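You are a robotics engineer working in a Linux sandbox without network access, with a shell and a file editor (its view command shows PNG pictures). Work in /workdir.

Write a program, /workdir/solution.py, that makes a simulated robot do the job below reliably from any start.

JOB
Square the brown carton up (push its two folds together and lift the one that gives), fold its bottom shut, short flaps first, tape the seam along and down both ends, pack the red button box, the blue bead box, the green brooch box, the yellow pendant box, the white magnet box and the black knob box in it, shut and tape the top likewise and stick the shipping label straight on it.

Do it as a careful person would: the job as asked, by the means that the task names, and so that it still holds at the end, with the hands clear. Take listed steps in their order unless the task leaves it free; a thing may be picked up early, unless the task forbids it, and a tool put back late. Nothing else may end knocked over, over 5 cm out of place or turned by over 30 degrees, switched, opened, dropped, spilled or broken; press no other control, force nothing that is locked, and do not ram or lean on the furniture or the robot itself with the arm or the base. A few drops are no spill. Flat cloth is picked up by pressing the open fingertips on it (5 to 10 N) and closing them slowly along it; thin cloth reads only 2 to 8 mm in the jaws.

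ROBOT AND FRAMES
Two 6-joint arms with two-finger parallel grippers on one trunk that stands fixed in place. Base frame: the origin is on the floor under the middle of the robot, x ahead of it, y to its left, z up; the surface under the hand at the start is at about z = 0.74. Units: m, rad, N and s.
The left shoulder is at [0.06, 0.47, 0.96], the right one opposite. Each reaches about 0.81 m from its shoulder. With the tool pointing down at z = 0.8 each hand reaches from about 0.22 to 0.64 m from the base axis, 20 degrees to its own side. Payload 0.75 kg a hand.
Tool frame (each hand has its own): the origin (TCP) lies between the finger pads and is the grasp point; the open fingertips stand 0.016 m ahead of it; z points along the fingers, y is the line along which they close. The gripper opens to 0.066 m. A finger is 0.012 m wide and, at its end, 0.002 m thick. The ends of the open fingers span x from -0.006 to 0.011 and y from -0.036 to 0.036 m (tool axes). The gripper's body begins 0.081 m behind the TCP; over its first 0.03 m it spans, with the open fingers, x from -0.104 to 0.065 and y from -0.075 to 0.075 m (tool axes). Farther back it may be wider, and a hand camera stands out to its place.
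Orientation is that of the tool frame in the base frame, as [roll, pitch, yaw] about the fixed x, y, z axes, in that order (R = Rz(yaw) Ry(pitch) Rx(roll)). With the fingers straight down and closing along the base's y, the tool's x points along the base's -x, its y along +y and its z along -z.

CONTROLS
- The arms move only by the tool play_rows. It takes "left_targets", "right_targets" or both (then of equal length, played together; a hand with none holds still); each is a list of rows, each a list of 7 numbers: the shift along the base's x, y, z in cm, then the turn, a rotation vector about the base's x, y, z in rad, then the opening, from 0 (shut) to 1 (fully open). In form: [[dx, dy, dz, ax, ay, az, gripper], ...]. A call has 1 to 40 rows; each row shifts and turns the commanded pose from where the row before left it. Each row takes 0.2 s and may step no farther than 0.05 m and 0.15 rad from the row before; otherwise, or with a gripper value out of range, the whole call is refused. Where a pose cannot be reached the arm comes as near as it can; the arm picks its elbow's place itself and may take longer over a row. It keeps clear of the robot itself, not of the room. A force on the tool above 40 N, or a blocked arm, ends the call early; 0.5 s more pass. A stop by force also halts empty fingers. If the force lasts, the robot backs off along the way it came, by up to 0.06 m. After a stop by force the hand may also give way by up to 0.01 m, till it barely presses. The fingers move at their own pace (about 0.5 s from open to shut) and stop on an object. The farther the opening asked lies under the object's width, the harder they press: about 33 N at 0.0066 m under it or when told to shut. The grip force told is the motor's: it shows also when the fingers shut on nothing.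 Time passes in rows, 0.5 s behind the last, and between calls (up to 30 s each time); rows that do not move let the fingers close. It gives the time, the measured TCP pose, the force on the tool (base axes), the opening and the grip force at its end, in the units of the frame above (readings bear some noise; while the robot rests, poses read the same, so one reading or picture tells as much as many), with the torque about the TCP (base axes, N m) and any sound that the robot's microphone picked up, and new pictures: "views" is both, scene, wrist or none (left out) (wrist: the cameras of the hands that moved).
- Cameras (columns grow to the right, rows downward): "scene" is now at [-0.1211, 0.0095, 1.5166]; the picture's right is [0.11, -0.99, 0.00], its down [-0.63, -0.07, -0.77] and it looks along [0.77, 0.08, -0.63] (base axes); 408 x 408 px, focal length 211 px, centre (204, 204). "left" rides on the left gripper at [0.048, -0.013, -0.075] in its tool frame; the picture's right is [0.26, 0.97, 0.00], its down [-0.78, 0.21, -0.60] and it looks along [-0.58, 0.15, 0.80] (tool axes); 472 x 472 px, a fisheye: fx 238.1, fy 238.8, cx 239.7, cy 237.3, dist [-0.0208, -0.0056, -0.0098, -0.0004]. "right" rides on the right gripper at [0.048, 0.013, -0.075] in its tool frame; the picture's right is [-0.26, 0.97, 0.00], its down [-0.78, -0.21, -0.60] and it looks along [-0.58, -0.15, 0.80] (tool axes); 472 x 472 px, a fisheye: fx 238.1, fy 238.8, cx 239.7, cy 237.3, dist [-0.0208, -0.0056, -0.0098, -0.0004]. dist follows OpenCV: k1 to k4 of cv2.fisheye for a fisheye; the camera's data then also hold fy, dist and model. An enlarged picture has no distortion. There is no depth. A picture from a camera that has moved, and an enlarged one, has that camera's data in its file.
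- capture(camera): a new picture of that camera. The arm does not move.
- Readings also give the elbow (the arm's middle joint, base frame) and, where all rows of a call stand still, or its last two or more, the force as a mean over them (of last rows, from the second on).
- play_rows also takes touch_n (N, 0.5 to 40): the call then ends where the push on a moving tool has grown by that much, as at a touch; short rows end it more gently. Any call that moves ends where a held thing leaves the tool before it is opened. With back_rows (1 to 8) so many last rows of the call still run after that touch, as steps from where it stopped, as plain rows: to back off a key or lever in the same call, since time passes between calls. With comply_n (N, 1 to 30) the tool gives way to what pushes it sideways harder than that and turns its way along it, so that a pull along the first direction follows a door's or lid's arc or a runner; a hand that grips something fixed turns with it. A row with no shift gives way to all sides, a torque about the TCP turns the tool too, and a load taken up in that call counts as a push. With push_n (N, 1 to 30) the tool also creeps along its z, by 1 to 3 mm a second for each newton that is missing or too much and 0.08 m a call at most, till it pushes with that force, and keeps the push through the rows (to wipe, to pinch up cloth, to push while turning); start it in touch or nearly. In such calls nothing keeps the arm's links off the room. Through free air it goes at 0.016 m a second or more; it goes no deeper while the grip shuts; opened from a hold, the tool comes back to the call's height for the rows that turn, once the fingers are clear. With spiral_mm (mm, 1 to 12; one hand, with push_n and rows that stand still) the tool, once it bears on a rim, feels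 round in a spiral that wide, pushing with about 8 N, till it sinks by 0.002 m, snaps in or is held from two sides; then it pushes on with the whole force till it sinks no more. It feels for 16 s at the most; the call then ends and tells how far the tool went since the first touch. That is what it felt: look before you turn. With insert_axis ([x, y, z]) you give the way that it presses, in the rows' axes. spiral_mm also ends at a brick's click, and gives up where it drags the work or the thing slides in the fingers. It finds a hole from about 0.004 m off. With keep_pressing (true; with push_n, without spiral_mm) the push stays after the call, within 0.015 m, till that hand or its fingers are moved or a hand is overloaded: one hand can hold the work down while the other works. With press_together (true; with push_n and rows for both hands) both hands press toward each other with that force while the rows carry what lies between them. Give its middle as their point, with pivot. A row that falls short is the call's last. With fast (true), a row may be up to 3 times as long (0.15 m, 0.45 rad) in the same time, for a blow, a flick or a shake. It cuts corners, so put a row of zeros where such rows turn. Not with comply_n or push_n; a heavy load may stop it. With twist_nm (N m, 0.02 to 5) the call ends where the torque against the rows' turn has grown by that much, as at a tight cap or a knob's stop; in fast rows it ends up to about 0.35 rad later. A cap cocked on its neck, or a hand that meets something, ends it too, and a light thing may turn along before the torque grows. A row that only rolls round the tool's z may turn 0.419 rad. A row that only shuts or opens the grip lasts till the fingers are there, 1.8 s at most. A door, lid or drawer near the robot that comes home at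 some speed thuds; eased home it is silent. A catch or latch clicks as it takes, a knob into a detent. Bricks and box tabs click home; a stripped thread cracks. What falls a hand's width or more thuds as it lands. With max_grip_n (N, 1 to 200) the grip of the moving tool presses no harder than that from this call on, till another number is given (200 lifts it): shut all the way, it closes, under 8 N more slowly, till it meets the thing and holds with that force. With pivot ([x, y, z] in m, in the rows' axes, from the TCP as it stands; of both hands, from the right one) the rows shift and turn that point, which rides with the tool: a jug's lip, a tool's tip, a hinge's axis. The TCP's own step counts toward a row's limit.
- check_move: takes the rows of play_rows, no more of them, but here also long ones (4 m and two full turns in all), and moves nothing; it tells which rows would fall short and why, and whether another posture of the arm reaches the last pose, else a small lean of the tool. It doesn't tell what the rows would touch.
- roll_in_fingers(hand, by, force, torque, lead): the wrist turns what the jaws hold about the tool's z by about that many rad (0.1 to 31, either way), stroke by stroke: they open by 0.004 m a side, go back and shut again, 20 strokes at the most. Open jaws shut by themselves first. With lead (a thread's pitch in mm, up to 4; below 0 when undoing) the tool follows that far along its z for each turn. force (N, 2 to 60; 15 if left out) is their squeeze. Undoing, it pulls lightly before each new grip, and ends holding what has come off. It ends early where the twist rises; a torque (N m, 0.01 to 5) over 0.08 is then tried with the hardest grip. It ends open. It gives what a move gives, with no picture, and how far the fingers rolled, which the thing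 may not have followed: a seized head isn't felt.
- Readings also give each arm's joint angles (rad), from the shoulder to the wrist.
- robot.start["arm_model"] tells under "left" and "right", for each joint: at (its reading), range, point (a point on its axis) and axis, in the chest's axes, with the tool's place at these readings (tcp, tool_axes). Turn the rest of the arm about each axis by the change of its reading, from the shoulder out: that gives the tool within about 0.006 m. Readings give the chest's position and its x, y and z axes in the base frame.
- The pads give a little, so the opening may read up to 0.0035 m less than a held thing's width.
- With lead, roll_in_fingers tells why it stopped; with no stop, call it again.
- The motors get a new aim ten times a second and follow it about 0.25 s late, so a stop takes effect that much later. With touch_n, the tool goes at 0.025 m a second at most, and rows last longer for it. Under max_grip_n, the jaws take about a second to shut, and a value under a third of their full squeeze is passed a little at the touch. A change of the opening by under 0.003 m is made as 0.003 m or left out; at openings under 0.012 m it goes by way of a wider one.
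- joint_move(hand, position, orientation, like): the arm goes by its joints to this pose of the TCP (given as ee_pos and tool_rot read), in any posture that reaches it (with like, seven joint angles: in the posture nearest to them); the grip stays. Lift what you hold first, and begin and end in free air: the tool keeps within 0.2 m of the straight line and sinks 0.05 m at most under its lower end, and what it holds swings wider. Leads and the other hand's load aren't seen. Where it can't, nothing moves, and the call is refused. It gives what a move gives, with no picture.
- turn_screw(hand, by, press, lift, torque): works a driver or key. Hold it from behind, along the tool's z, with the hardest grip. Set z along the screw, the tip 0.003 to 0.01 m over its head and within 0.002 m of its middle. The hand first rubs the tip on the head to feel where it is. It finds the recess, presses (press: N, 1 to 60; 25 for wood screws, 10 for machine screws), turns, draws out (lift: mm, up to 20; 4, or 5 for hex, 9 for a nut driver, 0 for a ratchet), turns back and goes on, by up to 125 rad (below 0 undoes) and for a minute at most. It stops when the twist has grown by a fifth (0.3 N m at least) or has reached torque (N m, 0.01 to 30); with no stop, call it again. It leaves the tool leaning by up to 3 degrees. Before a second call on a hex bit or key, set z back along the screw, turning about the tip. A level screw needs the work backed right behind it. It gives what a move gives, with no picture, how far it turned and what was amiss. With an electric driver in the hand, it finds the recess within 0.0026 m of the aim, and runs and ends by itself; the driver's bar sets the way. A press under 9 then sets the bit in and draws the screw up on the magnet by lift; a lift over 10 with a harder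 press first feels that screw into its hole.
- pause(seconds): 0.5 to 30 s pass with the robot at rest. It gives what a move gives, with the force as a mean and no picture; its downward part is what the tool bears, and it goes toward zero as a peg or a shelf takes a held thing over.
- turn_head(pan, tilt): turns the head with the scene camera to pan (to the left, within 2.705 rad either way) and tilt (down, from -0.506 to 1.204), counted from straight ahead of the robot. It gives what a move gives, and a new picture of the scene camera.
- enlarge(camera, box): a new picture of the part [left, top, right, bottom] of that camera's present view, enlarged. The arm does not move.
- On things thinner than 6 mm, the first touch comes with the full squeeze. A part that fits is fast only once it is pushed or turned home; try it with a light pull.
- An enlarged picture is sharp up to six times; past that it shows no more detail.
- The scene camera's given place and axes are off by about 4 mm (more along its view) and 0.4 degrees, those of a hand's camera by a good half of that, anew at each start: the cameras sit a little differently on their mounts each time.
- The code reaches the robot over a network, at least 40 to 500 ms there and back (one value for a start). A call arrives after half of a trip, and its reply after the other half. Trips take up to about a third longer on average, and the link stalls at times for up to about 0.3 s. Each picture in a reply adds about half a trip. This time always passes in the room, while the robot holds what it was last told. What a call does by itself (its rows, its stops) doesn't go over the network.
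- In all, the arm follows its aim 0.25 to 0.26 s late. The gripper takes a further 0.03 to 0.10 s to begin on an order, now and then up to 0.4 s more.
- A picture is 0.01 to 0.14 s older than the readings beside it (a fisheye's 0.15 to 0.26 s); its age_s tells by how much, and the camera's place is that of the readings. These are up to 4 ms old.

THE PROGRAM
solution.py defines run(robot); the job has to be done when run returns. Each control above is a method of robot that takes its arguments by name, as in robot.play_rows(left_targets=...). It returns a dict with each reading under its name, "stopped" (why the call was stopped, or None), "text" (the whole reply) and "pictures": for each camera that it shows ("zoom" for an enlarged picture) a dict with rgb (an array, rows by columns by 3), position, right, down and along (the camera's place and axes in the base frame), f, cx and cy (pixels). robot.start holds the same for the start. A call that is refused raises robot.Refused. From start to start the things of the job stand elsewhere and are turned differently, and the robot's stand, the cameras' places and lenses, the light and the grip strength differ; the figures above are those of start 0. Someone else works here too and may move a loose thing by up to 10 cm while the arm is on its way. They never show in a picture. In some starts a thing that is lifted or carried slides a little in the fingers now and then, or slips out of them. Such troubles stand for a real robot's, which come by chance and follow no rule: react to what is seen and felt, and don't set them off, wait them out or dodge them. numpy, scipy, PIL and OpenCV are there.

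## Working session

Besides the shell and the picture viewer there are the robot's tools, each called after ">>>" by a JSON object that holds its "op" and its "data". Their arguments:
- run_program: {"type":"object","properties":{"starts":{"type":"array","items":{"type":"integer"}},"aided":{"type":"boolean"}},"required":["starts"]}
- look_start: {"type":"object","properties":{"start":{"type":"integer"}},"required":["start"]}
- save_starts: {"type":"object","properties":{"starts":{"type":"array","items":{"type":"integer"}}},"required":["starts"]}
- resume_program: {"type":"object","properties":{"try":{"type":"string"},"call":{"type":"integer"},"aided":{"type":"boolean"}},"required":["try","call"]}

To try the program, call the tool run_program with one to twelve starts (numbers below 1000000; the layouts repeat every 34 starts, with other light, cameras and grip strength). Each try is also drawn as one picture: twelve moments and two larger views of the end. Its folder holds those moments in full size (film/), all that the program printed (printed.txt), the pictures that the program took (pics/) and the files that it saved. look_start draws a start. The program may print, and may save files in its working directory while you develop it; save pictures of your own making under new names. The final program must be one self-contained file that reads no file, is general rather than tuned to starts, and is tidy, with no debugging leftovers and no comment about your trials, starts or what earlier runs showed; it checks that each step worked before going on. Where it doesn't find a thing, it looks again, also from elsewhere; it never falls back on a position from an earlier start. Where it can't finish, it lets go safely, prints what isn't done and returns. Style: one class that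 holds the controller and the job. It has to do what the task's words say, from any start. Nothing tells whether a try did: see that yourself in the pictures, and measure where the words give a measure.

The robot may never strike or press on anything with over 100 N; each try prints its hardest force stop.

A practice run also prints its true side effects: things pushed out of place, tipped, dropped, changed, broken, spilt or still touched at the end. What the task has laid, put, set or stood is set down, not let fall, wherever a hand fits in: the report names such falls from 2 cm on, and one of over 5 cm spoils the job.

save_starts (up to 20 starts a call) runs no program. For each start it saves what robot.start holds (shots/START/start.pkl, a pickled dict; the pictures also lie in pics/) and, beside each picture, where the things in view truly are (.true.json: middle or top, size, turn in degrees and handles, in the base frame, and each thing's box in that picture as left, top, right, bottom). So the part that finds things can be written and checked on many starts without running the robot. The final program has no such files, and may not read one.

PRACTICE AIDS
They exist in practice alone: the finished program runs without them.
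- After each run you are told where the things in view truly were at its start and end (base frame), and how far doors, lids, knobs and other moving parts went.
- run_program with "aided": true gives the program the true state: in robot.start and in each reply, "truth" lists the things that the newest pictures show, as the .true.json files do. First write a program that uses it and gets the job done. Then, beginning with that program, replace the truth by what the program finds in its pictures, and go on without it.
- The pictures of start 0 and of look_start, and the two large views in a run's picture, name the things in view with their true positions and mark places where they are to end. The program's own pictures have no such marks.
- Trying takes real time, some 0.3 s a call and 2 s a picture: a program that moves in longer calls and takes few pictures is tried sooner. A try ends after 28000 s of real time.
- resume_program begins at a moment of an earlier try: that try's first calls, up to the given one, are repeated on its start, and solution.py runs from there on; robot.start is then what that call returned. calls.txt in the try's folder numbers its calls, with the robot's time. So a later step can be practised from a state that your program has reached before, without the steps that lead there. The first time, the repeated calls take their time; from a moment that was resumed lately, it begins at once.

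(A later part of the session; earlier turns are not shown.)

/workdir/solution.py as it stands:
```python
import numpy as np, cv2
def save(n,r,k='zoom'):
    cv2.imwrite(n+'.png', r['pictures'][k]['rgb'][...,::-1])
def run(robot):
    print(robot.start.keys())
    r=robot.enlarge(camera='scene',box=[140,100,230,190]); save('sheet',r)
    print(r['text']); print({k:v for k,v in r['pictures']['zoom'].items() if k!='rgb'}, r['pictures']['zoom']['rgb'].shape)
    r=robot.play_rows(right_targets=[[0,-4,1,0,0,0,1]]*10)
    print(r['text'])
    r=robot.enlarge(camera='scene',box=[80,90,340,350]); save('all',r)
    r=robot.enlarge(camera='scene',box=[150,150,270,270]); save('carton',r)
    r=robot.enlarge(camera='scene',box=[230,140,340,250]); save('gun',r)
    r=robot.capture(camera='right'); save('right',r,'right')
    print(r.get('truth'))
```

```bash
cd /workdir; cat > stat.py <<'EOF'
import json,glob,pickle,numpy as np,cv2
ims=[]
for s in range(20):
    T={}
    for c in ['scene','left','right']:
        for t in json.load(open(f'shots/{s}/pics/000_{c}.true.json'))['things']: T[t['name']]=t
    print('---',s)
    for n,t in T.items():
        if 'box' in n and 'red' not in n: continue
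        if 'flap' in n and 'back bottom' not in n: continue
        print('  ',n,{k:v for k,v in t.items() if k in('centre','top','size','yaw','pivot','axis','handles')})
    st=pickle.load(open(f'shots/{s}/start.pkl','rb'))
    im=st['scene']['rgb'] if 'scene' in st else st['pictures']['scene']['rgb']
    ims.append(im[...,::-1])
    print('   cam',st.get('scene',{}).get('position'),st['head pan, tilt'],st['chest position'])
cv2.imwrite('v.png',np.vstack([np.hstack([i[90:330] for i in ims[k*4:k*4+4]]) for k in range(5)]))
EOF
mv stat.py stats0.py; python3 stats0.py | cut -c1-190 | head -150
```

```text
--- 0
   red button box {'centre': [0.393, 0.474, 0.769], 'size': [0.052, 0.052, 0.034], 'yaw': -82.0}
   brown carton inside {'top': [0.462, 0.195, 0.818], 'size': [0.198, 0.138], 'yaw': -105.0}
   shipping label {'centre': [0.493, -0.32, 0.827], 'size': [0.076, 0.114, 0.0], 'yaw': -87.0}
   brown carton back bottom flap {'centre': [0.381, 0.062, 0.751], 'handles': [[0.343, 0.036, 0.751]], 'axis': [-0.26, -0.97, 0.0], 'pivot': [0.418, 0.052, 0.751]}
   brown carton back wall {'centre': [0.464, 0.039, 0.751], 'axis': [-0.97, 0.26, 0.0], 'pivot': [0.437, -0.062, 0.749]}
   order board {'centre': [0.487, 0.436, 0.746], 'size': [0.2, 0.28, 0.012], 'yaw': -85.0}
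   brown carton left wall {'centre': [0.511, 0.213, 0.748], 'axis': [-0.97, 0.26, 0.0], 'pivot': [0.491, 0.141, 0.749]}
   red tape gun {'centre': [0.49, -0.173, 0.781], 'size': [0.307, 0.125, 0.058], 'yaw': 3.0, 'handles': [[0.397, -0.194, 0.781]]}
   cam None [0.11, 0.686] [-0.0001, -0.0003, 0.9601]
--- 1
   red button box {'centre': [0.468, 0.457, 0.769], 'size': [0.052, 0.052, 0.034], 'yaw': -177.0}
   brown carton inside {'top': [0.414, 0.095, 0.818], 'size': [0.198, 0.138], 'yaw': -122.0}
   shipping label {'centre': [0.445, -0.469, 0.827], 'size': [0.076, 0.114, 0.0], 'yaw': -86.0}
   brown carton back wall {'centre': [0.371, -0.055, 0.751], 'axis': [-0.85, 0.53, 0.0], 'pivot': [0.316, -0.144, 0.749]}
   brown carton back bottom flap {'centre': [0.297, -0.01, 0.751], 'handles': [[0.254, -0.023, 0.751]], 'axis': [-0.53, -0.85, 0.0], 'pivot': [0.33, -0.03, 0.751]}
   order board {'centre': [0.421, 0.367, 0.746], 'size': [0.2, 0.28, 0.012], 'yaw': 180.0}
   brown carton left wall {'centre': [0.465, 0.098, 0.748], 'axis': [-0.85, 0.53, 0.0], 'pivot': [0.426, 0.034, 0.749]}
   cam None [0.003, 0.911] [-0.0002, 0.0, 0.9602]
--- 2
   brown carton {'centre': [0.409, 0.036, 0.742], 'size': [0.21, 0.096, 0.004], 'yaw': -67.0}
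   red button box {'centre': [0.307, 0.333, 0.769], 'size': [0.052, 0.052, 0.034], 'yaw': -86.0}
   brown carton inside {'top': [0.37, 0.019, 0.818], 'size': [0.198, 0.138], 'yaw': -67.0}
   shipping label {'centre': [0.413, -0.471, 0.827], 'size': [0.076, 0.114, 0.0], 'yaw': -87.0}
   brown carton left wall {'centre': [0.397, 0.064, 0.748], 'axis': [-0.92, -0.4, 0.0], 'pivot': [0.427, -0.005, 0.749]}
   brown carton back bottom flap {'centre': [0.389, -0.136, 0.751], 'handles': [[0.375, -0.179, 0.751]], 'axis': [0.4, -0.92, 0.0], 'pivot': [0.424, -0.121, 0.751]}
   brown carton back wall {'centre': [0.468, -0.101, 0.751], 'axis': [-0.92, -0.4, 0.0], 'pivot': [0.51, -0.198, 0.749]}
   cam None [-0.079, 0.97] [0.0, -0.0001, 0.9599]
--- 3
   brown carton {'centre': [0.422, 0.026, 0.742], 'size': [0.21, 0.096, 0.004], 'yaw': -87.0}
   red button box {'centre': [0.349, 0.339, 0.769], 'size': [0.052, 0.052, 0.034], 'yaw': -90.0}
   brown carton inside {'top': [0.38, 0.024, 0.818], 'size': [0.198, 0.138], 'yaw': -87.0}
   shipping label {'centre': [0.435, -0.449, 0.827], 'size': [0.076, 0.114, 0.0], 'yaw': -91.0}
   brown carton left wall {'centre': [0.42, 0.056, 0.748], 'axis': [-1.0, -0.05, 0.0], 'pivot': [0.424, -0.019, 0.749]}
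   brown carton back bottom flap {'centre': [0.343, -0.128, 0.751], 'handles': [[0.315, -0.163, 0.751]], 'axis': [0.05, -1.0, 0.0], 'pivot': [0.381, -0.126, 0.751]}
   brown carton back wall {'centre': [0.429, -0.124, 0.751], 'axis': [-1.0, -0.05, 0.0], 'pivot': [0.434, -0.229, 0.749]}
   cam None [-0.019, 1.042] [0.0001, 0.0, 0.9599]
--- 4
   red button box {'centre': [0.395, 0.397, 0.769], 'size': [0.052, 0.052, 0.034], 'yaw': -87.0}
   brown carton inside {'top': [0.423, 0.1, 0.818], 'size': [0.198, 0.138], 'yaw': -90.0}
   shipping label {'centre': [0.5, -0.407, 0.827], 'size': [0.076, 0.114, 0.0], 'yaw': -90.0}
   brown carton back bottom flap {'centre': [0.379, -0.05, 0.751], 'handles': [[0.349, -0.084, 0.751]], 'axis': [0.0, -1.0, 0.0], 'pivot': [0.417, -0.05, 0.751]}
   brown carton back wall {'centre': [0.466, -0.05, 0.751], 'axis': [-1.0, 0.0, 0.0], 'pivot': [0.466, -0.155, 0.749]}
   brown carton left wall {'centre': [0.465, 0.13, 0.748], 'axis': [-1.0, 0.0, 0.0], 'pivot': [0.466, 0.055, 0.749]}
   cam None [-0.035, 0.703] [-0.0001, 0.0, 0.96]
--- 5
   brown carton {'centre': [0.427, 0.058, 0.742], 'size': [0.21, 0.096, 0.004], 'yaw': -77.0}
   red button box {'centre': [0.347, 0.351, 0.769], 'size': [0.052, 0.052, 0.034], 'yaw': -88.0}
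   brown carton inside {'top': [0.386, 0.048, 0.818], 'size': [0.198, 0.138], 'yaw': -77.0}
   shipping label {'centre': [0.428, -0.473, 0.827], 'size': [0.076, 0.114, 0.0], 'yaw': -89.0}
   brown carton back bottom flap {'centre': [0.378, -0.108, 0.751], 'handles': [[0.357, -0.148, 0.751]], 'axis': [0.23, -0.97, 0.0], 'pivot': [0.415, -0.099, 0.751]}
   brown carton back wall {'centre': [0.462, -0.088, 0.751], 'axis': [-0.97, -0.23, 0.0], 'pivot': [0.486, -0.19, 0.749]}
   brown carton left wall {'centre': [0.42, 0.088, 0.748], 'axis': [-0.97, -0.23, 0.0], 'pivot': [0.437, 0.015, 0.749]}
   cam None [-0.141, 1.077] [0.0001, 0.0001, 0.9601]
--- 6
   brown carton {'centre': [0.447, 0.056, 0.742], 'size': [0.21, 0.096, 0.004], 'yaw': -103.0}
   red button box {'centre': [0.396, 0.338, 0.769], 'size': [0.052, 0.052, 0.034], 'yaw': -82.0}
   brown carton inside {'top': [0.406, 0.065, 0.818], 'size': [0.198, 0.138], 'yaw': -103.0}
   shipping label {'centre': [0.483, -0.435, 0.827], 'size': [0.076, 0.114, 0.0], 'yaw': -91.0}
   brown carton back bottom flap {'centre': [0.329, -0.071, 0.751], 'handles': [[0.292, -0.097, 0.751]], 'axis': [-0.23, -0.97, 0.0], 'pivot': [0.366, -0.079, 0.751]}
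   brown carton back wall {'centre': [0.413, -0.09, 0.751], 'axis': [-0.97, 0.23, 0.0], 'pivot': [0.389, -0.193, 0.749]}
   order board {'centre': [0.489, 0.299, 0.746], 'size': [0.2, 0.28, 0.012], 'yaw': -85.0}
   brown carton left wall {'centre': [0.454, 0.085, 0.748], 'axis': [-0.97, 0.23, 0.0], 'pivot': [0.437, 0.012, 0.749]}
   cam None [0.005, 0.67] [0.0, -0.0, 0.96]
--- 7
   brown carton {'centre': [0.381, 0.035, 0.742], 'size': [0.21, 0.096, 0.004], 'yaw': -79.0}
   red button box {'centre': [0.33, 0.325, 0.769], 'size': [0.052, 0.052, 0.034], 'yaw': -87.0}
   brown carton inside {'top': [0.34, 0.027, 0.818], 'size': [0.198, 0.138], 'yaw': -79.0}
   shipping label {'centre': [0.449, -0.467, 0.827], 'size': [0.076, 0.114, 0.0], 'yaw': -92.0}
   brown carton left wall {'centre': [0.376, 0.065, 0.748], 'axis': [-0.98, -0.19, 0.0], 'pivot': [0.39, -0.009, 0.749]}
   brown carton back wall {'centre': [0.41, -0.112, 0.751], 'axis': [-0.98, -0.19, 0.0], 'pivot': [0.43, -0.215, 0.749]}
   brown carton back bottom flap {'centre': [0.325, -0.128, 0.751], 'handles': [[0.303, -0.167, 0.751]], 'axis': [0.19, -0.98, 0.0], 'pivot': [0.363, -0.121, 0.751]}
   cam None [-0.157, 0.897] [0.0, 0.0001, 0.96]
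--- 8
   red button box {'centre': [0.402, 0.35, 0.769], 'size': [0.052, 0.052, 0.034], 'yaw': -89.0}
   brown carton inside {'top': [0.449, 0.055, 0.818], 'size': [0.198, 0.138], 'yaw': -116.0}
   shipping label {'centre': [0.5, -0.457, 0.827], 'size': [0.076, 0.114, 0.0], 'yaw': -90.0}
   brown carton back bottom flap {'centre': [0.343, -0.06, 0.751], 'handles': [[0.301, -0.077, 0.751]], 'axis': [-0.44, -0.9, 0.0], 'pivot': [0.377, -0.077, 0.751]}
   brown carton back wall {'centre': [0.42, -0.098, 0.751], 'axis': [-0.9, 0.44, 0.0], 'pivot': [0.374, -0.192, 0.749]}
   brown carton left wall {'centre': [0.5, 0.063, 0.748], 'axis': [-0.9, 0.44, 0.0], 'pivot': [0.467, -0.004, 0.749]}
   order board {'centre': [0.49, 0.3, 0.746], 'size': [0.2, 0.28, 0.012], 'yaw': -92.0}
   cam None [-0.045, 0.672] [0.0001, 0.0001, 0.96]
--- 9
   brown carton {'centre': [0.385, 0.045, 0.742], 'size': [0.21, 0.096, 0.004], 'yaw': -77.0}
   red button box {'centre': [0.345, 0.347, 0.769], 'size': [0.052, 0.052, 0.034], 'yaw': -87.0}
   brown carton inside {'top': [0.344, 0.036, 0.818], 'size': [0.198, 0.138], 'yaw': -77.0}
   shipping label {'centre': [0.431, -0.476, 0.827], 'size': [0.076, 0.114, 0.0], 'yaw': -89.0}
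   brown carton back bottom flap {'centre': [0.333, -0.12, 0.751], 'handles': [[0.312, -0.16, 0.751]], 'axis': [0.22, -0.98, 0.0], 'pivot': [0.371, -0.112, 0.751]}
   brown carton back wall {'centre': [0.418, -0.102, 0.751], 'axis': [-0.98, -0.22, 0.0], 'pivot': [0.44, -0.204, 0.749]}
   brown carton left wall {'centre': [0.378, 0.074, 0.748], 'axis': [-0.98, -0.22, 0.0], 'pivot': [0.395, 0.001, 0.749]}
   cam None [-0.122, 0.976] [-0.0, 0.0001, 0.96]
--- 10
   red button box {'centre': [0.337, 0.368, 0.769], 'size': [0.052, 0.052, 0.034], 'yaw': -85.0}
   brown carton inside {'top': [0.392, 0.075, 0.818], 'size': [0.198, 0.138], 'yaw': -94.0}
   shipping label {'centre': [0.449, -0.414, 0.827], 'size': [0.076, 0.114, 0.0], 'yaw': -88.0}
   brown carton back bottom flap {'centre': [0.338, -0.071, 0.751], 'handles': [[0.306, -0.103, 0.751]], 'axis': [-0.07, -1.0, 0.0], 'pivot': [0.376, -0.074, 0.751]}
   brown carton back wall {'centre': [0.424, -0.077, 0.751], 'axis': [-1.0, 0.07, 0.0], 'pivot': [0.417, -0.182, 0.749]}
   brown carton left wall {'centre': [0.436, 0.102, 0.748], 'axis': [-1.0, 0.07, 0.0], 'pivot': [0.431, 0.027, 0.749]}
   cam None [-0.037, 0.726] [-0.0, -0.0, 0.9601]
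--- 11
   brown carton {'centre': [0.409, 0.03, 0.742], 'size': [0.21, 0.096, 0.004], 'yaw': -92.0}
   red button box {'centre': [0.451, 0.434, 0.769], 'size': [0.052, 0.052, 0.034], 'yaw': 179.0}
   brown carton inside {'top': [0.367, 0.031, 0.818], 'size': [0.198, 0.138], 'yaw': -92.0}
   shipping label {'centre': [0.45, -0.476, 0.827], 'size': [0.076, 0.114, 0.0], 'yaw': -84.0}
   brown carton back bottom flap {'centre': [0.317, -0.117, 0.751], 'handles': [[0.286, -0.149, 0.751]], 'axis': [-0.04, -1.0, 0.0], 'pivot': [0.355, -0.118, 0.751]}
   brown carton left wall {'centre': [0.411, 0.06, 0.748], 'axis': [-1.0, 0.04, 0.0], 'pivot': [0.408, -0.015, 0.749]}
   brown carton back wall {'centre': [0.403, -0.12, 0.751], 'axis': [-1.0, 0.04, 0.0], 'pivot': [0.399, -0.225, 0.749]}
   cam None [-0.058, 0.979] [0.0001, -0.0002, 0.9599]
--- 12
   red button box {'centre': [0.466, 0.54, 0.769], 'size': [0.052, 0.052, 0.034], 'yaw': 180.0}
   brown carton inside {'top': [0.423, 0.1, 0.818], 'size': [0.198, 0.138], 'yaw': -90.0}
   shipping label {'centre': [0.5, -0.407, 0.827], 'size': [0.076, 0.114, 0.0], 'yaw': -90.0}
   brown carton back bottom flap {'centre': [0.379, -0.05, 0.751], 'handles': [[0.349, -0.084, 0.751]], 'axis': [0.0, -1.0, 0.0], 'pivot': [0.417, -0.05, 0.751]}
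   brown carton back wall {'centre': [0.466, -0.05, 0.751], 'axis': [-1.0, 0.0, 0.0], 'pivot': [0.466, -0.155, 0.749]}
   brown carton left wall {'centre': [0.465, 0.13, 0.748], 'axis': [-1.0, 0.0, 0.0], 'pivot': [0.465, 0.055, 0.749]}
   cam None [0.086, 0.93] [-0.0002, -0.0003, 0.9601]
--- 13
   brown carton {'centre': [0.387, 0.061, 0.742], 'size': [0.21, 0.096, 0.004], 'yaw': -72.0}
   red button box {'centre': [0.388, 0.477, 0.769], 'size': [0.052, 0.052, 0.034], 'yaw': -176.0}
   brown carton inside {'top': [0.347, 0.048, 0.818], 'size': [0.198, 0.138], 'yaw': -72.0}
   shipping label {'centre': [0.396, -0.475, 0.827], 'size': [0.076, 0.114, 0.0], 'yaw': -94.0}
   brown carton left wall {'centre': [0.378, 0.09, 0.748], 'axis': [-0.95, -0.3, 0.0], 'pivot': [0.401, 0.018, 0.749]}
   brown carton back bottom flap {'centre': [0.35, -0.108, 0.751], 'handles': [[0.332, -0.149, 0.751]], 'axis': [0.3, -0.95, 0.0], 'pivot': [0.387, -0.096, 0.751]}
   brown carton back wall {'centre': [0.432, -0.082, 0.751], 'axis': [-0.95, -0.3, 0.0], 'pivot': [0.464, -0.182, 0.749]}
   cam None [0.014, 0.838] [-0.0002, 0.0001, 0.9599]
--- 14
   brown carton {'centre': [0.464, 0.017, 0.742], 'size': [0.21, 0.096, 0.004], 'yaw': -90.0}
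   red button box {'centre': [0.491, 0.257, 0.769], 'size': [0.052, 0.052, 0.034], 'yaw': 97.0}
   brown carton inside {'top': [0.422, 0.017, 0.818], 'size': [0.198, 0.138], 'yaw': -90.0}
   shipping label {'centre': [0.466, -0.467, 0.827], 'size': [0.076, 0.114, 0.0], 'yaw': -90.0}
   order board {'centre': [0.398, 0.298, 0.746], 'size': [0.2, 0.28, 0.012], 'yaw': 94.0}
   brown carton back bottom flap {'centre': [0.377, -0.132, 0.751], 'handles': [[0.347, -0.166, 0.751]], 'axis': [-0.01, -1.0, 0.0], 'pivot': [0.415, -0.133, 0.751]}
   orange t-shirt {'centre': [0.659, 0.521, 0.775]}
   brown carton left wall {'centre': [0.464, 0.047, 0.748], 'axis': [-1.0, 0.01, 0.0], 'pivot': [0.464, -0.028, 0.749]}
   brown carton back wall {'centre': [0.463, -0.133, 0.751], 'axis': [-1.0, 0.01, 0.0], 'pivot': [0.463, -0.238, 0.749]}
   cam None [-0.089, 1.03] [0.0002, 0.0001, 0.9601]
--- 15
   brown carton {'centre': [0.42, 0.195, 0.742], 'size': [0.21, 0.096, 0.004], 'yaw': -104.0}
   red button box {'centre': [0.373, 0.4, 0.769], 'size': [0.052, 0.052, 0.034], 'yaw': 2.0}
   brown carton inside {'top': [0.379, 0.206, 0.818], 'size': [0.198, 0.138], 'yaw': -104.0}
   shipping label {'centre': [0.479, -0.375, 0.827], 'size': [0.076, 0.114, 0.0], 'yaw': -88.0}
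   brown carton back bottom flap {'centre': [0.299, 0.071, 0.751], 'handles': [[0.262, 0.046, 0.751]], 'axis': [-0.25, -0.97, 0.0], 'pivot': [0.336, 0.062, 0.751]}
   brown carton back wall {'centre': [0.383, 0.05, 0.751], 'axis': [-0.97, 0.25, 0.0], 'pivot': [0.357, -0.052, 0.749]}
   order board {'centre': [0.42, 0.49, 0.746], 'size': [0.2, 0.28, 0.012], 'yaw': -1.0}
   brown carton left wall {'centre': [0.428, 0.224, 0.748], 'axis': [-0.97, 0.25, 0.0], 'pivot': [0.409, 0.152, 0.749]}
   cam None [0.147, 0.761] [0.0001, -0.0, 0.96]
--- 16
   brown carton {'centre': [0.428, 0.102, 0.742], 'size': [0.21, 0.096, 0.004], 'yaw': -81.0}
   red button box {'centre': [0.384, 0.389, 0.769], 'size': [0.052, 0.052, 0.034], 'yaw': -85.0}
   brown carton inside {'top': [0.386, 0.096, 0.818], 'size': [0.198, 0.138], 'yaw': -81.0}
```

View /workdir/v.png

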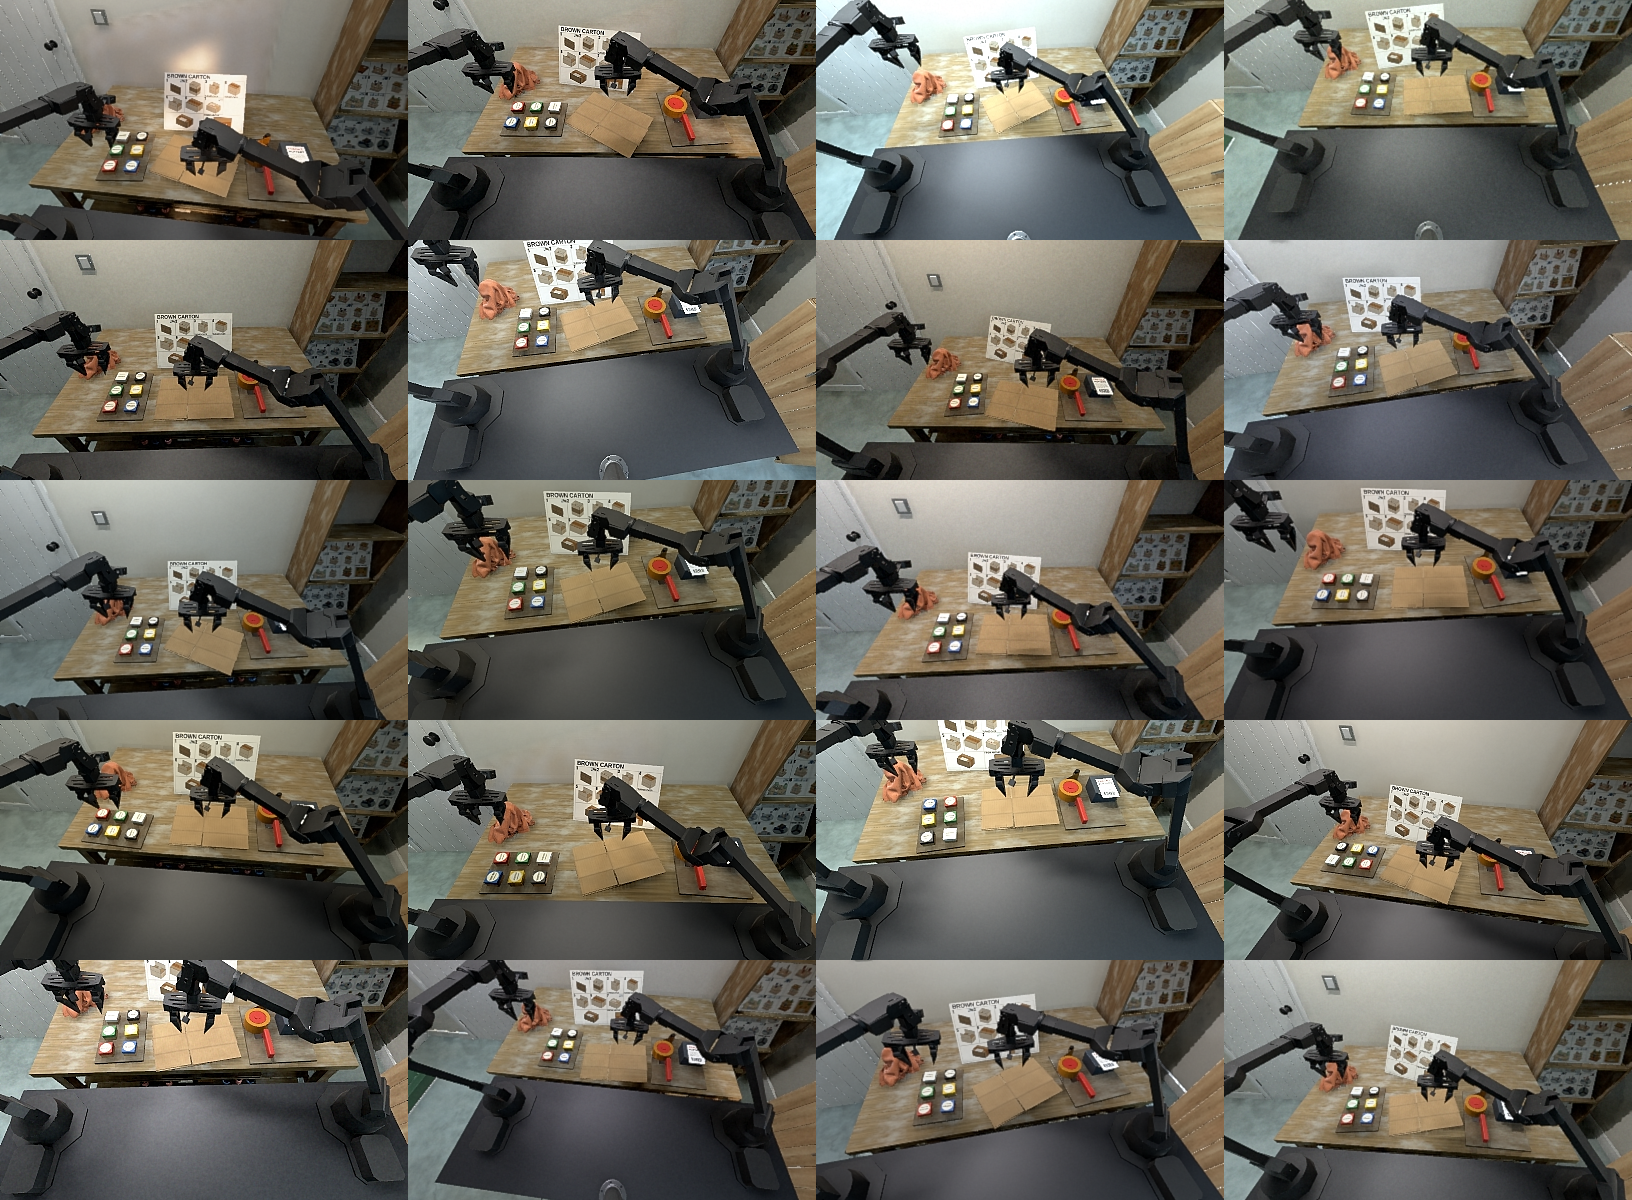

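```bash
cd /workdir; pip list 2>/dev/null | head -40; mkdir -p dev; cat > dev/kin.py <<'EOF'
import numpy as np, pickle
from scipy.spatial.transform import Rotation as Rot
for s in [0,1,2,3]:
    st=pickle.load(open(f'/workdir/shots/{s}/start.pkl','rb'))
    for h in ['left','right']:
        m=st['arm_model'][h]
        P=np.array(m['point']);A=np.array(m['axis']);q=np.array(m['at']);tcp=np.array(m['tcp']);T=np.array(m['tool_axes']).T
        # unwind to zero
        for i in [6,5,4,3,1,0]:
            R=Rot.from_rotvec(-q[i]*A[i]/np.linalg.norm(A[i])).as_matrix()
            for j in range(i+1,7):
                P[j]=P[i]+R@(P[j]-P[i]);A[j]=R@A[j]
            tcp=P[i]+R@(tcp-P[i]);T=R@T
        if s<2: print(s,h,'\n',np.round(np.c_[P,A],4),'\n',np.round(tcp,4),'\n',np.round(T,3))
EOF
python3 dev/kin.py
```

```text
0 left 
 [[ 6.000e-02  4.700e-01 -4.800e-02  0.000e+00  0.000e+00 -1.000e+00]
 [ 6.000e-02  4.700e-01  0.000e+00  1.000e-04  1.000e+00  0.000e+00]
 [ 6.000e-02  4.700e-01  0.000e+00  0.000e+00  0.000e+00  0.000e+00]
 [ 1.196e-01  4.700e-01  3.000e-01  1.000e-04  1.000e+00 -0.000e+00]
 [ 1.195e-01  4.699e-01  5.000e-01  0.000e+00  0.000e+00 -1.000e+00]
 [ 1.195e-01  4.700e-01  6.000e-01  1.000e-04  1.000e+00 -0.000e+00]
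 [ 1.196e-01  4.700e-01  7.048e-01 -0.000e+00 -0.000e+00 -1.000e+00]] 
 [0.1194 0.47   0.7998] 
 [[ 1.     0.001 -0.001]
 [-0.001  1.     0.   ]
 [ 0.001 -0.     1.   ]]
0 right 
 [[ 6.000e-02 -4.700e-01 -4.810e-02  0.000e+00  0.000e+00  1.000e+00]
 [ 6.000e-02 -4.700e-01  0.000e+00  0.000e+00  1.000e+00  0.000e+00]
 [ 6.000e-02 -4.700e-01  0.000e+00  0.000e+00  0.000e+00  0.000e+00]
 [ 1.195e-01 -4.700e-01  3.000e-01  0.000e+00  1.000e+00 -0.000e+00]
 [ 1.196e-01 -4.700e-01  5.000e-01 -0.000e+00  0.000e+00  1.000e+00]
 [ 1.195e-01 -4.700e-01  6.000e-01  1.000e-04  1.000e+00 -0.000e+00]
 [ 1.195e-01 -4.699e-01  7.048e-01  1.000e-04  1.000e-04  1.000e+00]] 
 [ 0.1194 -0.4699  0.7998] 
 [[ 1.    -0.001 -0.001]
 [ 0.001  1.     0.   ]
 [ 0.001 -0.     1.   ]]
1 left 
 [[ 6.000e-02  4.700e-01 -4.810e-02  0.000e+00  0.000e+00 -1.000e+00]
 [ 6.000e-02  4.700e-01  0.000e+00 -0.000e+00  1.000e+00  0.000e+00]
 [ 6.000e-02  4.700e-01  0.000e+00  0.000e+00  0.000e+00  0.000e+00]
 [ 1.196e-01  4.700e-01  3.000e-01 -0.000e+00  1.000e+00  0.000e+00]
 [ 1.196e-01  4.700e-01  5.000e-01 -0.000e+00 -0.000e+00 -1.000e+00]
 [ 1.197e-01  4.701e-01  6.000e-01 -0.000e+00  1.000e+00 -0.000e+00]
 [ 1.197e-01  4.701e-01  7.047e-01 -1.000e-04  0.000e+00 -1.000e+00]] 
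 [0.1197 0.47   0.7997] 
 [[ 1.     0.001 -0.001]
 [-0.001  1.    -0.   ]
 [ 0.001  0.     1.   ]]
1 right 
 [[ 6.000e-02 -4.700e-01 -4.800e-02  0.000e+00  0.000e+00  1.000e+00]
 [ 6.000e-02 -4.700e-01  0.000e+00  0.000e+00  1.000e+00  0.000e+00]
 [ 6.000e-02 -4.700e-01  0.000e+00  0.000e+00  0.000e+00  0.000e+00]
 [ 1.196e-01 -4.700e-01  3.000e-01  0.000e+00  1.000e+00 -0.000e+00]
 [ 1.195e-01 -4.700e-01  5.000e-01 -0.000e+00  0.000e+00  1.000e+00]
 [ 1.195e-01 -4.700e-01  6.000e-01 -0.000e+00  1.000e+00  0.000e+00]
 [ 1.196e-01 -4.700e-01  7.047e-01  1.000e-04 -1.000e-04  1.000e+00]] 
 [ 0.1194 -0.47    0.7997] 
 [[ 1.    -0.001 -0.001]
 [ 0.001  1.     0.   ]
 [ 0.001 -0.     1.   ]]
```

```bash
cd /workdir; cat > dev/lib.py <<'EOF'
import numpy as np, cv2, pickle, json
from scipy.spatial.transform import Rotation as Rot
np.set_printoptions(precision=4, suppress=True, linewidth=160)
D=np.pi/180
def Rx(a): c,s=np.cos(a),np.sin(a); return np.array([[1,0,0],[0,c,-s],[0,s,c]])
def Ry(a): c,s=np.cos(a),np.sin(a); return np.array([[c,0,s],[0,1,0],[-s,0,c]])
def Rz(a): c,s=np.cos(a),np.sin(a); return np.array([[c,-s,0],[s,c,0],[0,0,1]])
def V(*a): return np.array(a,float)
def unit(v): v=np.asarray(v,float); return v/np.linalg.norm(v)
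def rv(R): return Rot.from_matrix(R).as_rotvec()
def mat(v): return Rot.from_rotvec(v).as_matrix()
def frame(z,y=None,x=None):
    z=unit(z)
    if y is not None:
        x=unit(np.cross(y,z)); y=np.cross(z,x)
    else:
        y=unit(np.cross(z,x)); x=np.cross(y,z)
    return np.c_[x,y,z]
DOWN=np.diag([-1.,1,-1])
def aim(az,tilt,roll=0):
    """tool leaning by tilt (deg) from straight down toward azimuth az; camera below/near side at roll 0"""
    return Rz(az*D)@Ry(np.pi-tilt*D)@Rz(roll*D)
SH={'left':V(.06,.47,.96),'right':V(.06,-.47,.96)}
SG={'left':-1,'right':1}
LO=V(-3.054,-1.815,0.035,-3.054,-1.8326,-3.054);HI=V(3.054,1.2217,3.1067,3.054,2.199,3.054)
def fk(h,q):
    s=SG[h]; R=Rz(s*q[0])@Ry(q[1]); e=SH[h]+R@V(.0596,0,.3); R=R@Ry(q[2]); w=e+R@V(0,0,.3)
    R=R@Rz(s*q[3])@Ry(q[4])@Rz(s*q[5]); return w+.2*R[:,2],R,e,w
def ik(h,p,R,flip=False):
    s=SG[h]; w=p-.2*R[:,2]-SH[h]; a=np.arctan2(w[1],w[0]); r=np.hypot(w[0],w[1]); d=np.hypot(r,w[2])
    L1=np.hypot(.0596,.3);L2=.3;b=np.arctan2(.0596,.3)
    c=(d*d-L1*L1-L2*L2)/(2*L1*L2)
    if abs(c)>1: return None
    e=np.arccos(c); q2=np.arctan2(r,w[2])-np.arctan2(L2*np.sin(e),L1+L2*np.cos(e))-b; q3=e+b
    M=(Rz(a)@Ry(q2+q3)).T@R
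    q5=np.arccos(np.clip(M[2,2],-1,1)); q4=np.arctan2(M[1,2],M[0,2]); q6=np.arctan2(M[2,1],-M[2,0])
    if flip: q5=-q5; q4=(q4+2*np.pi)%(2*np.pi)-np.pi; q6=(q6+2*np.pi)%(2*np.pi)-np.pi
    return V(s*a,q2,q3,s*q4,q5,s*q6)
def okq(q): return q is not None and np.all(q>LO) and np.all(q<HI)
def project(c,P):
    d=np.atleast_2d(P)-c['position']; x=d@c['right'];y=d@c['down'];z=d@c['along']
    if c.get('model')=='fisheye':
        r=np.hypot(x,y)+1e-12;t=np.arctan2(r,z);k=c['dist'];td=t*(1+k[0]*t**2+k[1]*t**4+k[2]*t**6+k[3]*t**8)
        return np.c_[c['cx']+c['f']*td*x/r,c['cy']+c['fy']*td*y/r]
    return np.c_[c['cx']+c['f']*x/z,c['cy']+c['f']*y/z]
def ray(c,u,v):
    return unit(c['along']+(u-c['cx'])/c['f']*np.array(c['right'])+(v-c['cy'])/c['f']*np.array(c['down']))
def onz(c,u,v,z):
    d=ray(c,u,v); return c['position']+d*(z-c['position'][2])/d[2]
class Ctl:
    def __init__(s,robot):
        s.robot=robot; s.r=robot.start; s.T={}; s.n=0; s.cam={}; s.ims=[]
        s.p={};s.R={};s.g={}
        for h in SH:
            s.sync(h); s.g[h]=min(1,s.r[h+'_grip_width']/.066); 
            if s.g[h]>.98: s.g[h]=1
            if s.r[h+'_grasp_force']>3: s.g[h]=0
        s.take(s.r)
    def pos(s,h): return np.array(s.r[h+'_ee_pos'])
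    def rot(s,h): return Rot.from_euler('xyz',s.r[h+'_tool_rot']).as_matrix()
    def F(s,h): return np.array(s.r[h+'_ft_force'])
    def sync(s,h): s.p[h]=s.pos(h); s.R[h]=s.rot(h)
    def take(s,r):
        if 'left_ee_pos' in r: s.r=r
        for t in r.get('truth') or []: s.T[t['name'].replace('brown carton ','')]=t
        for k,v in (r.get('pictures') or {}).items(): s.cam[k]=v
        return r
    def rows(s,h,way,n):
        p,R,g=s.p[h],s.R[h],s.g[h]; out=[]
        for (p1,R1,g1),k in zip(way,n):
            p1=p if p1 is None else np.asarray(p1,float); R1=R if R1 is None else R1; g1=g if g1 is None else g1
            w=rv(R1@R.T)
            for i in range(k): out.append([*((p1-p)/k*100),*(w/k),float(np.clip(g+(g1-g)*(i+1)/k,0,1))])
            p,R,g=p1,R1,g1
        return [[float(x) for x in r] for r in out]
    def go(s,left=None,right=None,step=.03,turn=.12,n=None,hold=0,say=True,**kw):
        W={h:(w if isinstance(w,list) else [w]) for h,w in(('left',left),('right',right)) if w is not None}
        m=max(len(w) for w in W.values()); N=np.ones(m,int)
        for h,w in W.items():
            w+= [(None,None,None)]*(m-len(w)); p,R=s.p[h],s.R[h]
            for i,(p1,R1,_) in enumerate(w):
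                p1=p if p1 is None else np.asarray(p1,float); R1=R if R1 is None else R1
                N[i]=max(N[i],np.ceil(np.linalg.norm(p1-p)/step-1e-6),np.ceil(np.linalg.norm(rv(R1@R.T))/turn-1e-6),n or 1); p,R=p1,R1
        rows={h:s.rows(h,w,N) for h,w in W.items()}
        for h in rows: rows[h]+=[[0]*6+[rows[h][-1][6]]]*hold
        tot=int(N.sum())+hold
        for a in range(0,tot,40):
            r=s.take(s.robot.play_rows(**{h+'_targets':x[a:a+40] for h,x in rows.items()},**kw))
            for h,x in rows.items():
                for row in x[a:a+40]:
                    s.p[h]=s.p[h]+np.array(row[:3])/100; s.R[h]=mat(row[3:6])@s.R[h]; s.g[h]=row[6]
            if r['stopped']:
                for h in rows: s.sync(h)
                break
        if say:
            extra=[l for l in r['text'].split('\n') if not l.startswith(('left_','right_','chest','head','time_s')) and 'joints allow' not in l]
            for h in rows: print(f"t{r['time_s']:.0f} {h[0]} p{s.pos(h)} e{(s.pos(h)-s.p[h])*1000 .__float__()} r{np.round(rv(s.rot(h)@s.R[h].T)/D,1)} F{s.F(h)} w{r[h+'_grip_width']:.4f} g{r[h+'_grasp_force']}")
            if r['stopped'] or extra: print('   STOP',r['stopped'],extra)
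        return r
    def one(s,h,w,**kw): return s.go(**{h:w},**kw)
    def shot(s,cam='scene'):
        s.take(s.robot.capture(camera=cam)); im=s.cam[cam]['rgb']; s.ims.append(im); return s.cam[cam]
    def zoom(s,P,half,cam='scene',keep=True):
        c=s.cam[cam]
        if cam!='scene':
            c=dict(c); h=cam; R=s.rot(h); sg=1 if h=='left' else -1
            c['position']=s.pos(h)+R@V(.048,-.013*sg,-.075); c['right']=R@V(.26*sg,.97,0); c['down']=R@V(-.78,.21*sg,-.6); c['along']=R@V(-.58,.15*sg,.8)
        u,v=project(c,P)[0]; W=c['rgb'].shape[0]
        k=half/np.linalg.norm(np.asarray(P)-c['position'])*c['f']; k=min(k,W/2)
        u=np.clip(u,k,W-k); v=np.clip(v,k,W-k)
        s.take(s.robot.enlarge(camera=cam,box=[int(u-k),int(v-k),int(u-k)+int(2*k),int(v-k)+int(2*k)]))
        if keep: s.ims.append(s.cam['zoom']['rgb'])
        return s.cam['zoom']
    def sheet(s,name='sheet',cols=3,size=450):
        if not s.ims: return
        a=[cv2.resize(np.ascontiguousarray(i[...,::-1]),(size,size),interpolation=cv2.INTER_CUBIC) for i in s.ims]
        for i,x in enumerate(a): cv2.putText(x,str(i),(4,20),0,.7,(0,255,255),2)
        cols=min(cols,len(a))
        while len(a)%cols: a.append(a[0]*0)
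        cv2.imwrite(name+'.png',np.vstack([np.hstack(a[i:i+cols]) for i in range(0,len(a),cols)])); s.ims=[]
    def state(s):
        t=s.take(s.robot.capture(camera='scene')).get('truth') or []
        o=[]
        for x in t:
            n=x['name']
            if n=='brown carton': o.append(f"C{x['centre']} yaw{x['yaw']} tilt{x.get('tilt')}")
            elif 'now' in x: o.append(''.join(w[0] for w in n.split()[2:])+f"={x['now']:.0f}")
            elif 'inside' in n: o.append(f"in{x['top']} {x['yaw']}")
        print('   ',' '.join(sorted(o)))
EOF
cat > mk.sh <<'EOF'
#!/bin/bash
cat /workdir/dev/lib.py "$@" > /workdir/solution.py
EOF
chmod +x mk.sh
cat > dev/e1.py <<'EOF'
def run(robot):
    c=Ctl(robot)
    c.go(right=(V(.36,-.42,1.1),None,None))
    c.shot(); c.ims=[]
    g=np.array(c.T['red tape gun']['centre']); print(c.T['red tape gun'],c.T['label feeder'],c.T['tape board'],c.T['shipping label'])
    for y in (.13,-.03):
        c.zoom(V(.68,y,.87),.1)
    c.zoom(g+V(.09,0,0),.09); 
    # wrist views
    c.go(right=(g+V(.1,0.0,.12),aim(0,-20),None))
    c.shot('right'); c.zoom(g+V(.12,0,0),.06,'right')
    c.go(right=(g+V(.13,0.08,.13),aim(-90,-5),None))
    c.zoom(g+V(.12,0,0),.06,'right')
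    c.go(right=(g+V(.13,0.0,.2),aim(0,0),None))
    c.go(right=(g+V(.13,-0.04,.14),aim(90,10),None))
    c.zoom(g+V(.12,0,0),.06,'right')
    c.zoom(c.pos('right')+V(0,0,.06),.14)
    c.zoom(c.pos('left')+V(0,0,.06),.14)
    c.sheet()
EOF
./mk.sh dev/e1.py
```

```text
(no output)
```

>>> {"op": "run_program", "data": {"starts": [4], "aided": true}}

```text
start 4: the program ran to its end; ended at 17 s after 15 calls; force stops 0; side effects: none; picture: runs/005_start4/film.png
truly, at the start (base frame, m): red button box middle [0.395, 0.397, 0.769], turned -87.0 degrees; brown carton inside top [0.423, 0.1, 0.818], turned -90.0 degrees; blue bead box middle [0.395, 0.303, 0.769], turned -94.0 degrees; green brooch box middle [0.485, 0.397, 0.769], turned -89.0 degrees; yellow pendant box middle [0.485, 0.303, 0.769], turned -87.0 degrees; white magnet box middle [0.575, 0.397, 0.769], turned -94.0 degrees; black knob box middle [0.575, 0.303, 0.769], turned -89.0 degrees; shipping label middle [0.5, -0.407, 0.827], turned -90.0 degrees; brown carton back bottom flap middle [0.379, -0.05, 0.751], turned to 0.0 degrees (shut 90.0, open 0.0); brown carton front bottom flap middle [0.379, 0.1, 0.742], turned to 0.0 degrees (shut 90.0, open 0.0); brown carton left bottom flap middle [0.383, 0.13, 0.748], turned to 0.0 degrees (shut 90.0, open 0.0); brown carton back wall middle [0.466, -0.05, 0.751], turned to 178.0 degrees (shut 90.0, open 0.0); brown carton left wall middle [0.465, 0.13, 0.748], turned to 2.0 degrees (shut 90.0, open 0.0); brown carton back top flap middle [0.552, -0.05, 0.751], turned to 0.0 degrees (shut 90.0, open 0.0); brown carton front top flap middle [0.552, 0.1, 0.742], turned to 0.0 degrees (shut 90.0, open 0.0); brown carton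 left top flap middle [0.548, 0.13, 0.748], turned to 0.0 degrees (shut 90.0, open 0.0)
truly, at the end (base frame, m): red button box middle [0.395, 0.397, 0.769], turned -87.0 degrees; brown carton inside top [0.423, 0.1, 0.818], turned -90.0 degrees; blue bead box middle [0.395, 0.303, 0.769], turned -94.0 degrees; green brooch box middle [0.485, 0.397, 0.769], turned -89.0 degrees; yellow pendant box middle [0.485, 0.303, 0.769], turned -87.0 degrees; white magnet box middle [0.575, 0.397, 0.769], turned -94.0 degrees; black knob box middle [0.575, 0.303, 0.769], turned -89.0 degrees; shipping label middle [0.5, -0.407, 0.827], turned -90.0 degrees; label feeder middle [0.526, -0.407, 0.789], turned -90.0 degrees; red tape gun middle [0.504, -0.26, 0.781], turned 0.0 degrees; tape board middle [0.505, -0.335, 0.746], turned -90.0 degrees; order board middle [0.485, 0.35, 0.746], turned -90.0 degrees; brown carton back top flap middle [0.552, -0.05, 0.751], turned to 0.0 degrees (shut 90.0, open 0.0); brown carton left bottom flap middle [0.383, 0.13, 0.748], turned to 0.0 degrees (shut 90.0, open 0.0); brown carton back wall middle [0.466, -0.05, 0.751], turned to 178.0 degrees (shut 90.0, open 0.0); brown carton left wall middle [0.465, 0.13, 0.748], turned to 2.0 degrees (shut 90.0, open 0.0)
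truly, parts that move: brown carton back bottom flap turns from 90 (shut) to 0 (open) degrees: 0 at the start, 0 to 0 on the way, 0 at the end; brown carton front bottom flap turns from 90 (shut) to 0 (open) degrees: 0 at the start, 0 to 0 on the way, 0 at the end; brown carton left bottom flap turns from 90 (shut) to 0 (open) degrees: 0 at the start, 0 to 0 on the way, 0 at the end; brown carton back wall turns from 90 (shut) to 0 (open) degrees: 178 at the start, 178 to 178 on the way, 178 at the end; brown carton left wall turns from 90 (shut) to 0 (open) degrees: 2 at the start, 2 to 2 on the way, 2 at the end; brown carton back top flap turns from 90 (shut) to 0 (open) degrees: 0 at the start, 0 to 0 on the way, 0 at the end; brown carton front top flap turns from 90 (shut) to 0 (open) degrees: 0 at the start, 0 to 0 on the way, 0 at the end; brown carton left top flap turns from 90 (shut) to 0 (open) degrees: 0 at the start, 0 to 0 on the way, 0 at the end
t4 r p[ 0.3617 -0.4189  1.1019] e[1.7 1.1 1.9] r[ 0.8  1.2 -0.1] F[-0.8  0.2 -4.9] w0.0659 g0.0
{'name': 'red tape gun', 'centre': [0.504, -0.26, 0.781], 'size': [0.307, 0.125, 0.058], 'yaw': 0.0, 'tilt': 0, 'foot_top_z': [0.752, 0.81], 'handles': [[0.41, -0.277, 0.781]]} {'name': 'label feeder', 'centre': [0.526, -0.407, 0.789], 'size': [0.12, 0.118, 0.075], 'yaw': -90.0, 'tilt': 0, 'foot_top_z': [0.752, 0.827]} {'name': 'tape board', 'centre': [0.505, -0.335, 0.746], 'size': [0.28, 0.33, 0.012], 'yaw': -90.0, 'tilt': 0, 'foot_top_z': [0.74, 0.752]} {'name': 'shipping label', 'centre': [0.5, -0.407, 0.827], 'size': [0.076, 0.114, 0.0], 'yaw': -90.0, 'tilt': 0, 'foot_top_z': [0.826, 0.828]}
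t7 r p[ 0.5569 -0.2928  0.9442] e[-47.1 -32.8  43.2] r[ 1.  -3.9 -0.3] F[-7.  -1.8 -1.1] w0.0659 g0.0
   STOP None ['right hand out of reach, approached as far as the arm can: row 10 (row 10: the arm is stretched; short by 0.009 m and 0.0 rad)']
t10 r p[ 0.5754 -0.228   0.9487] e[-58.6 -48.   37.7] r[-2.   1.8 19.5] F[-3.2 -0.8  0.8] w0.0659 g0.0
   STOP None ['right hand out of reach, approached as far as the arm can: row 12 (row 12: the arm is stretched; short by 0.008 m and 0.105 rad)']
t14 r p[ 0.5788 -0.3047  1.004 ] e[-55.2 -44.7  23. ] r[-2.3  1.  18.8] F[13.5  4.6  2.8] w0.0659 g0.1
t17 r p[ 0.578  -0.3483  0.9581] e[-56.  -48.3  37.1] r[ 1.4 -4.  18. ] F[7.4 2.1 1.7] w0.0659 g0.1
```

```bash
cd /workdir; d=$(ls -d runs/* | tail -1); cp $d/sheet.png v.png
```

```text
(no output)
```

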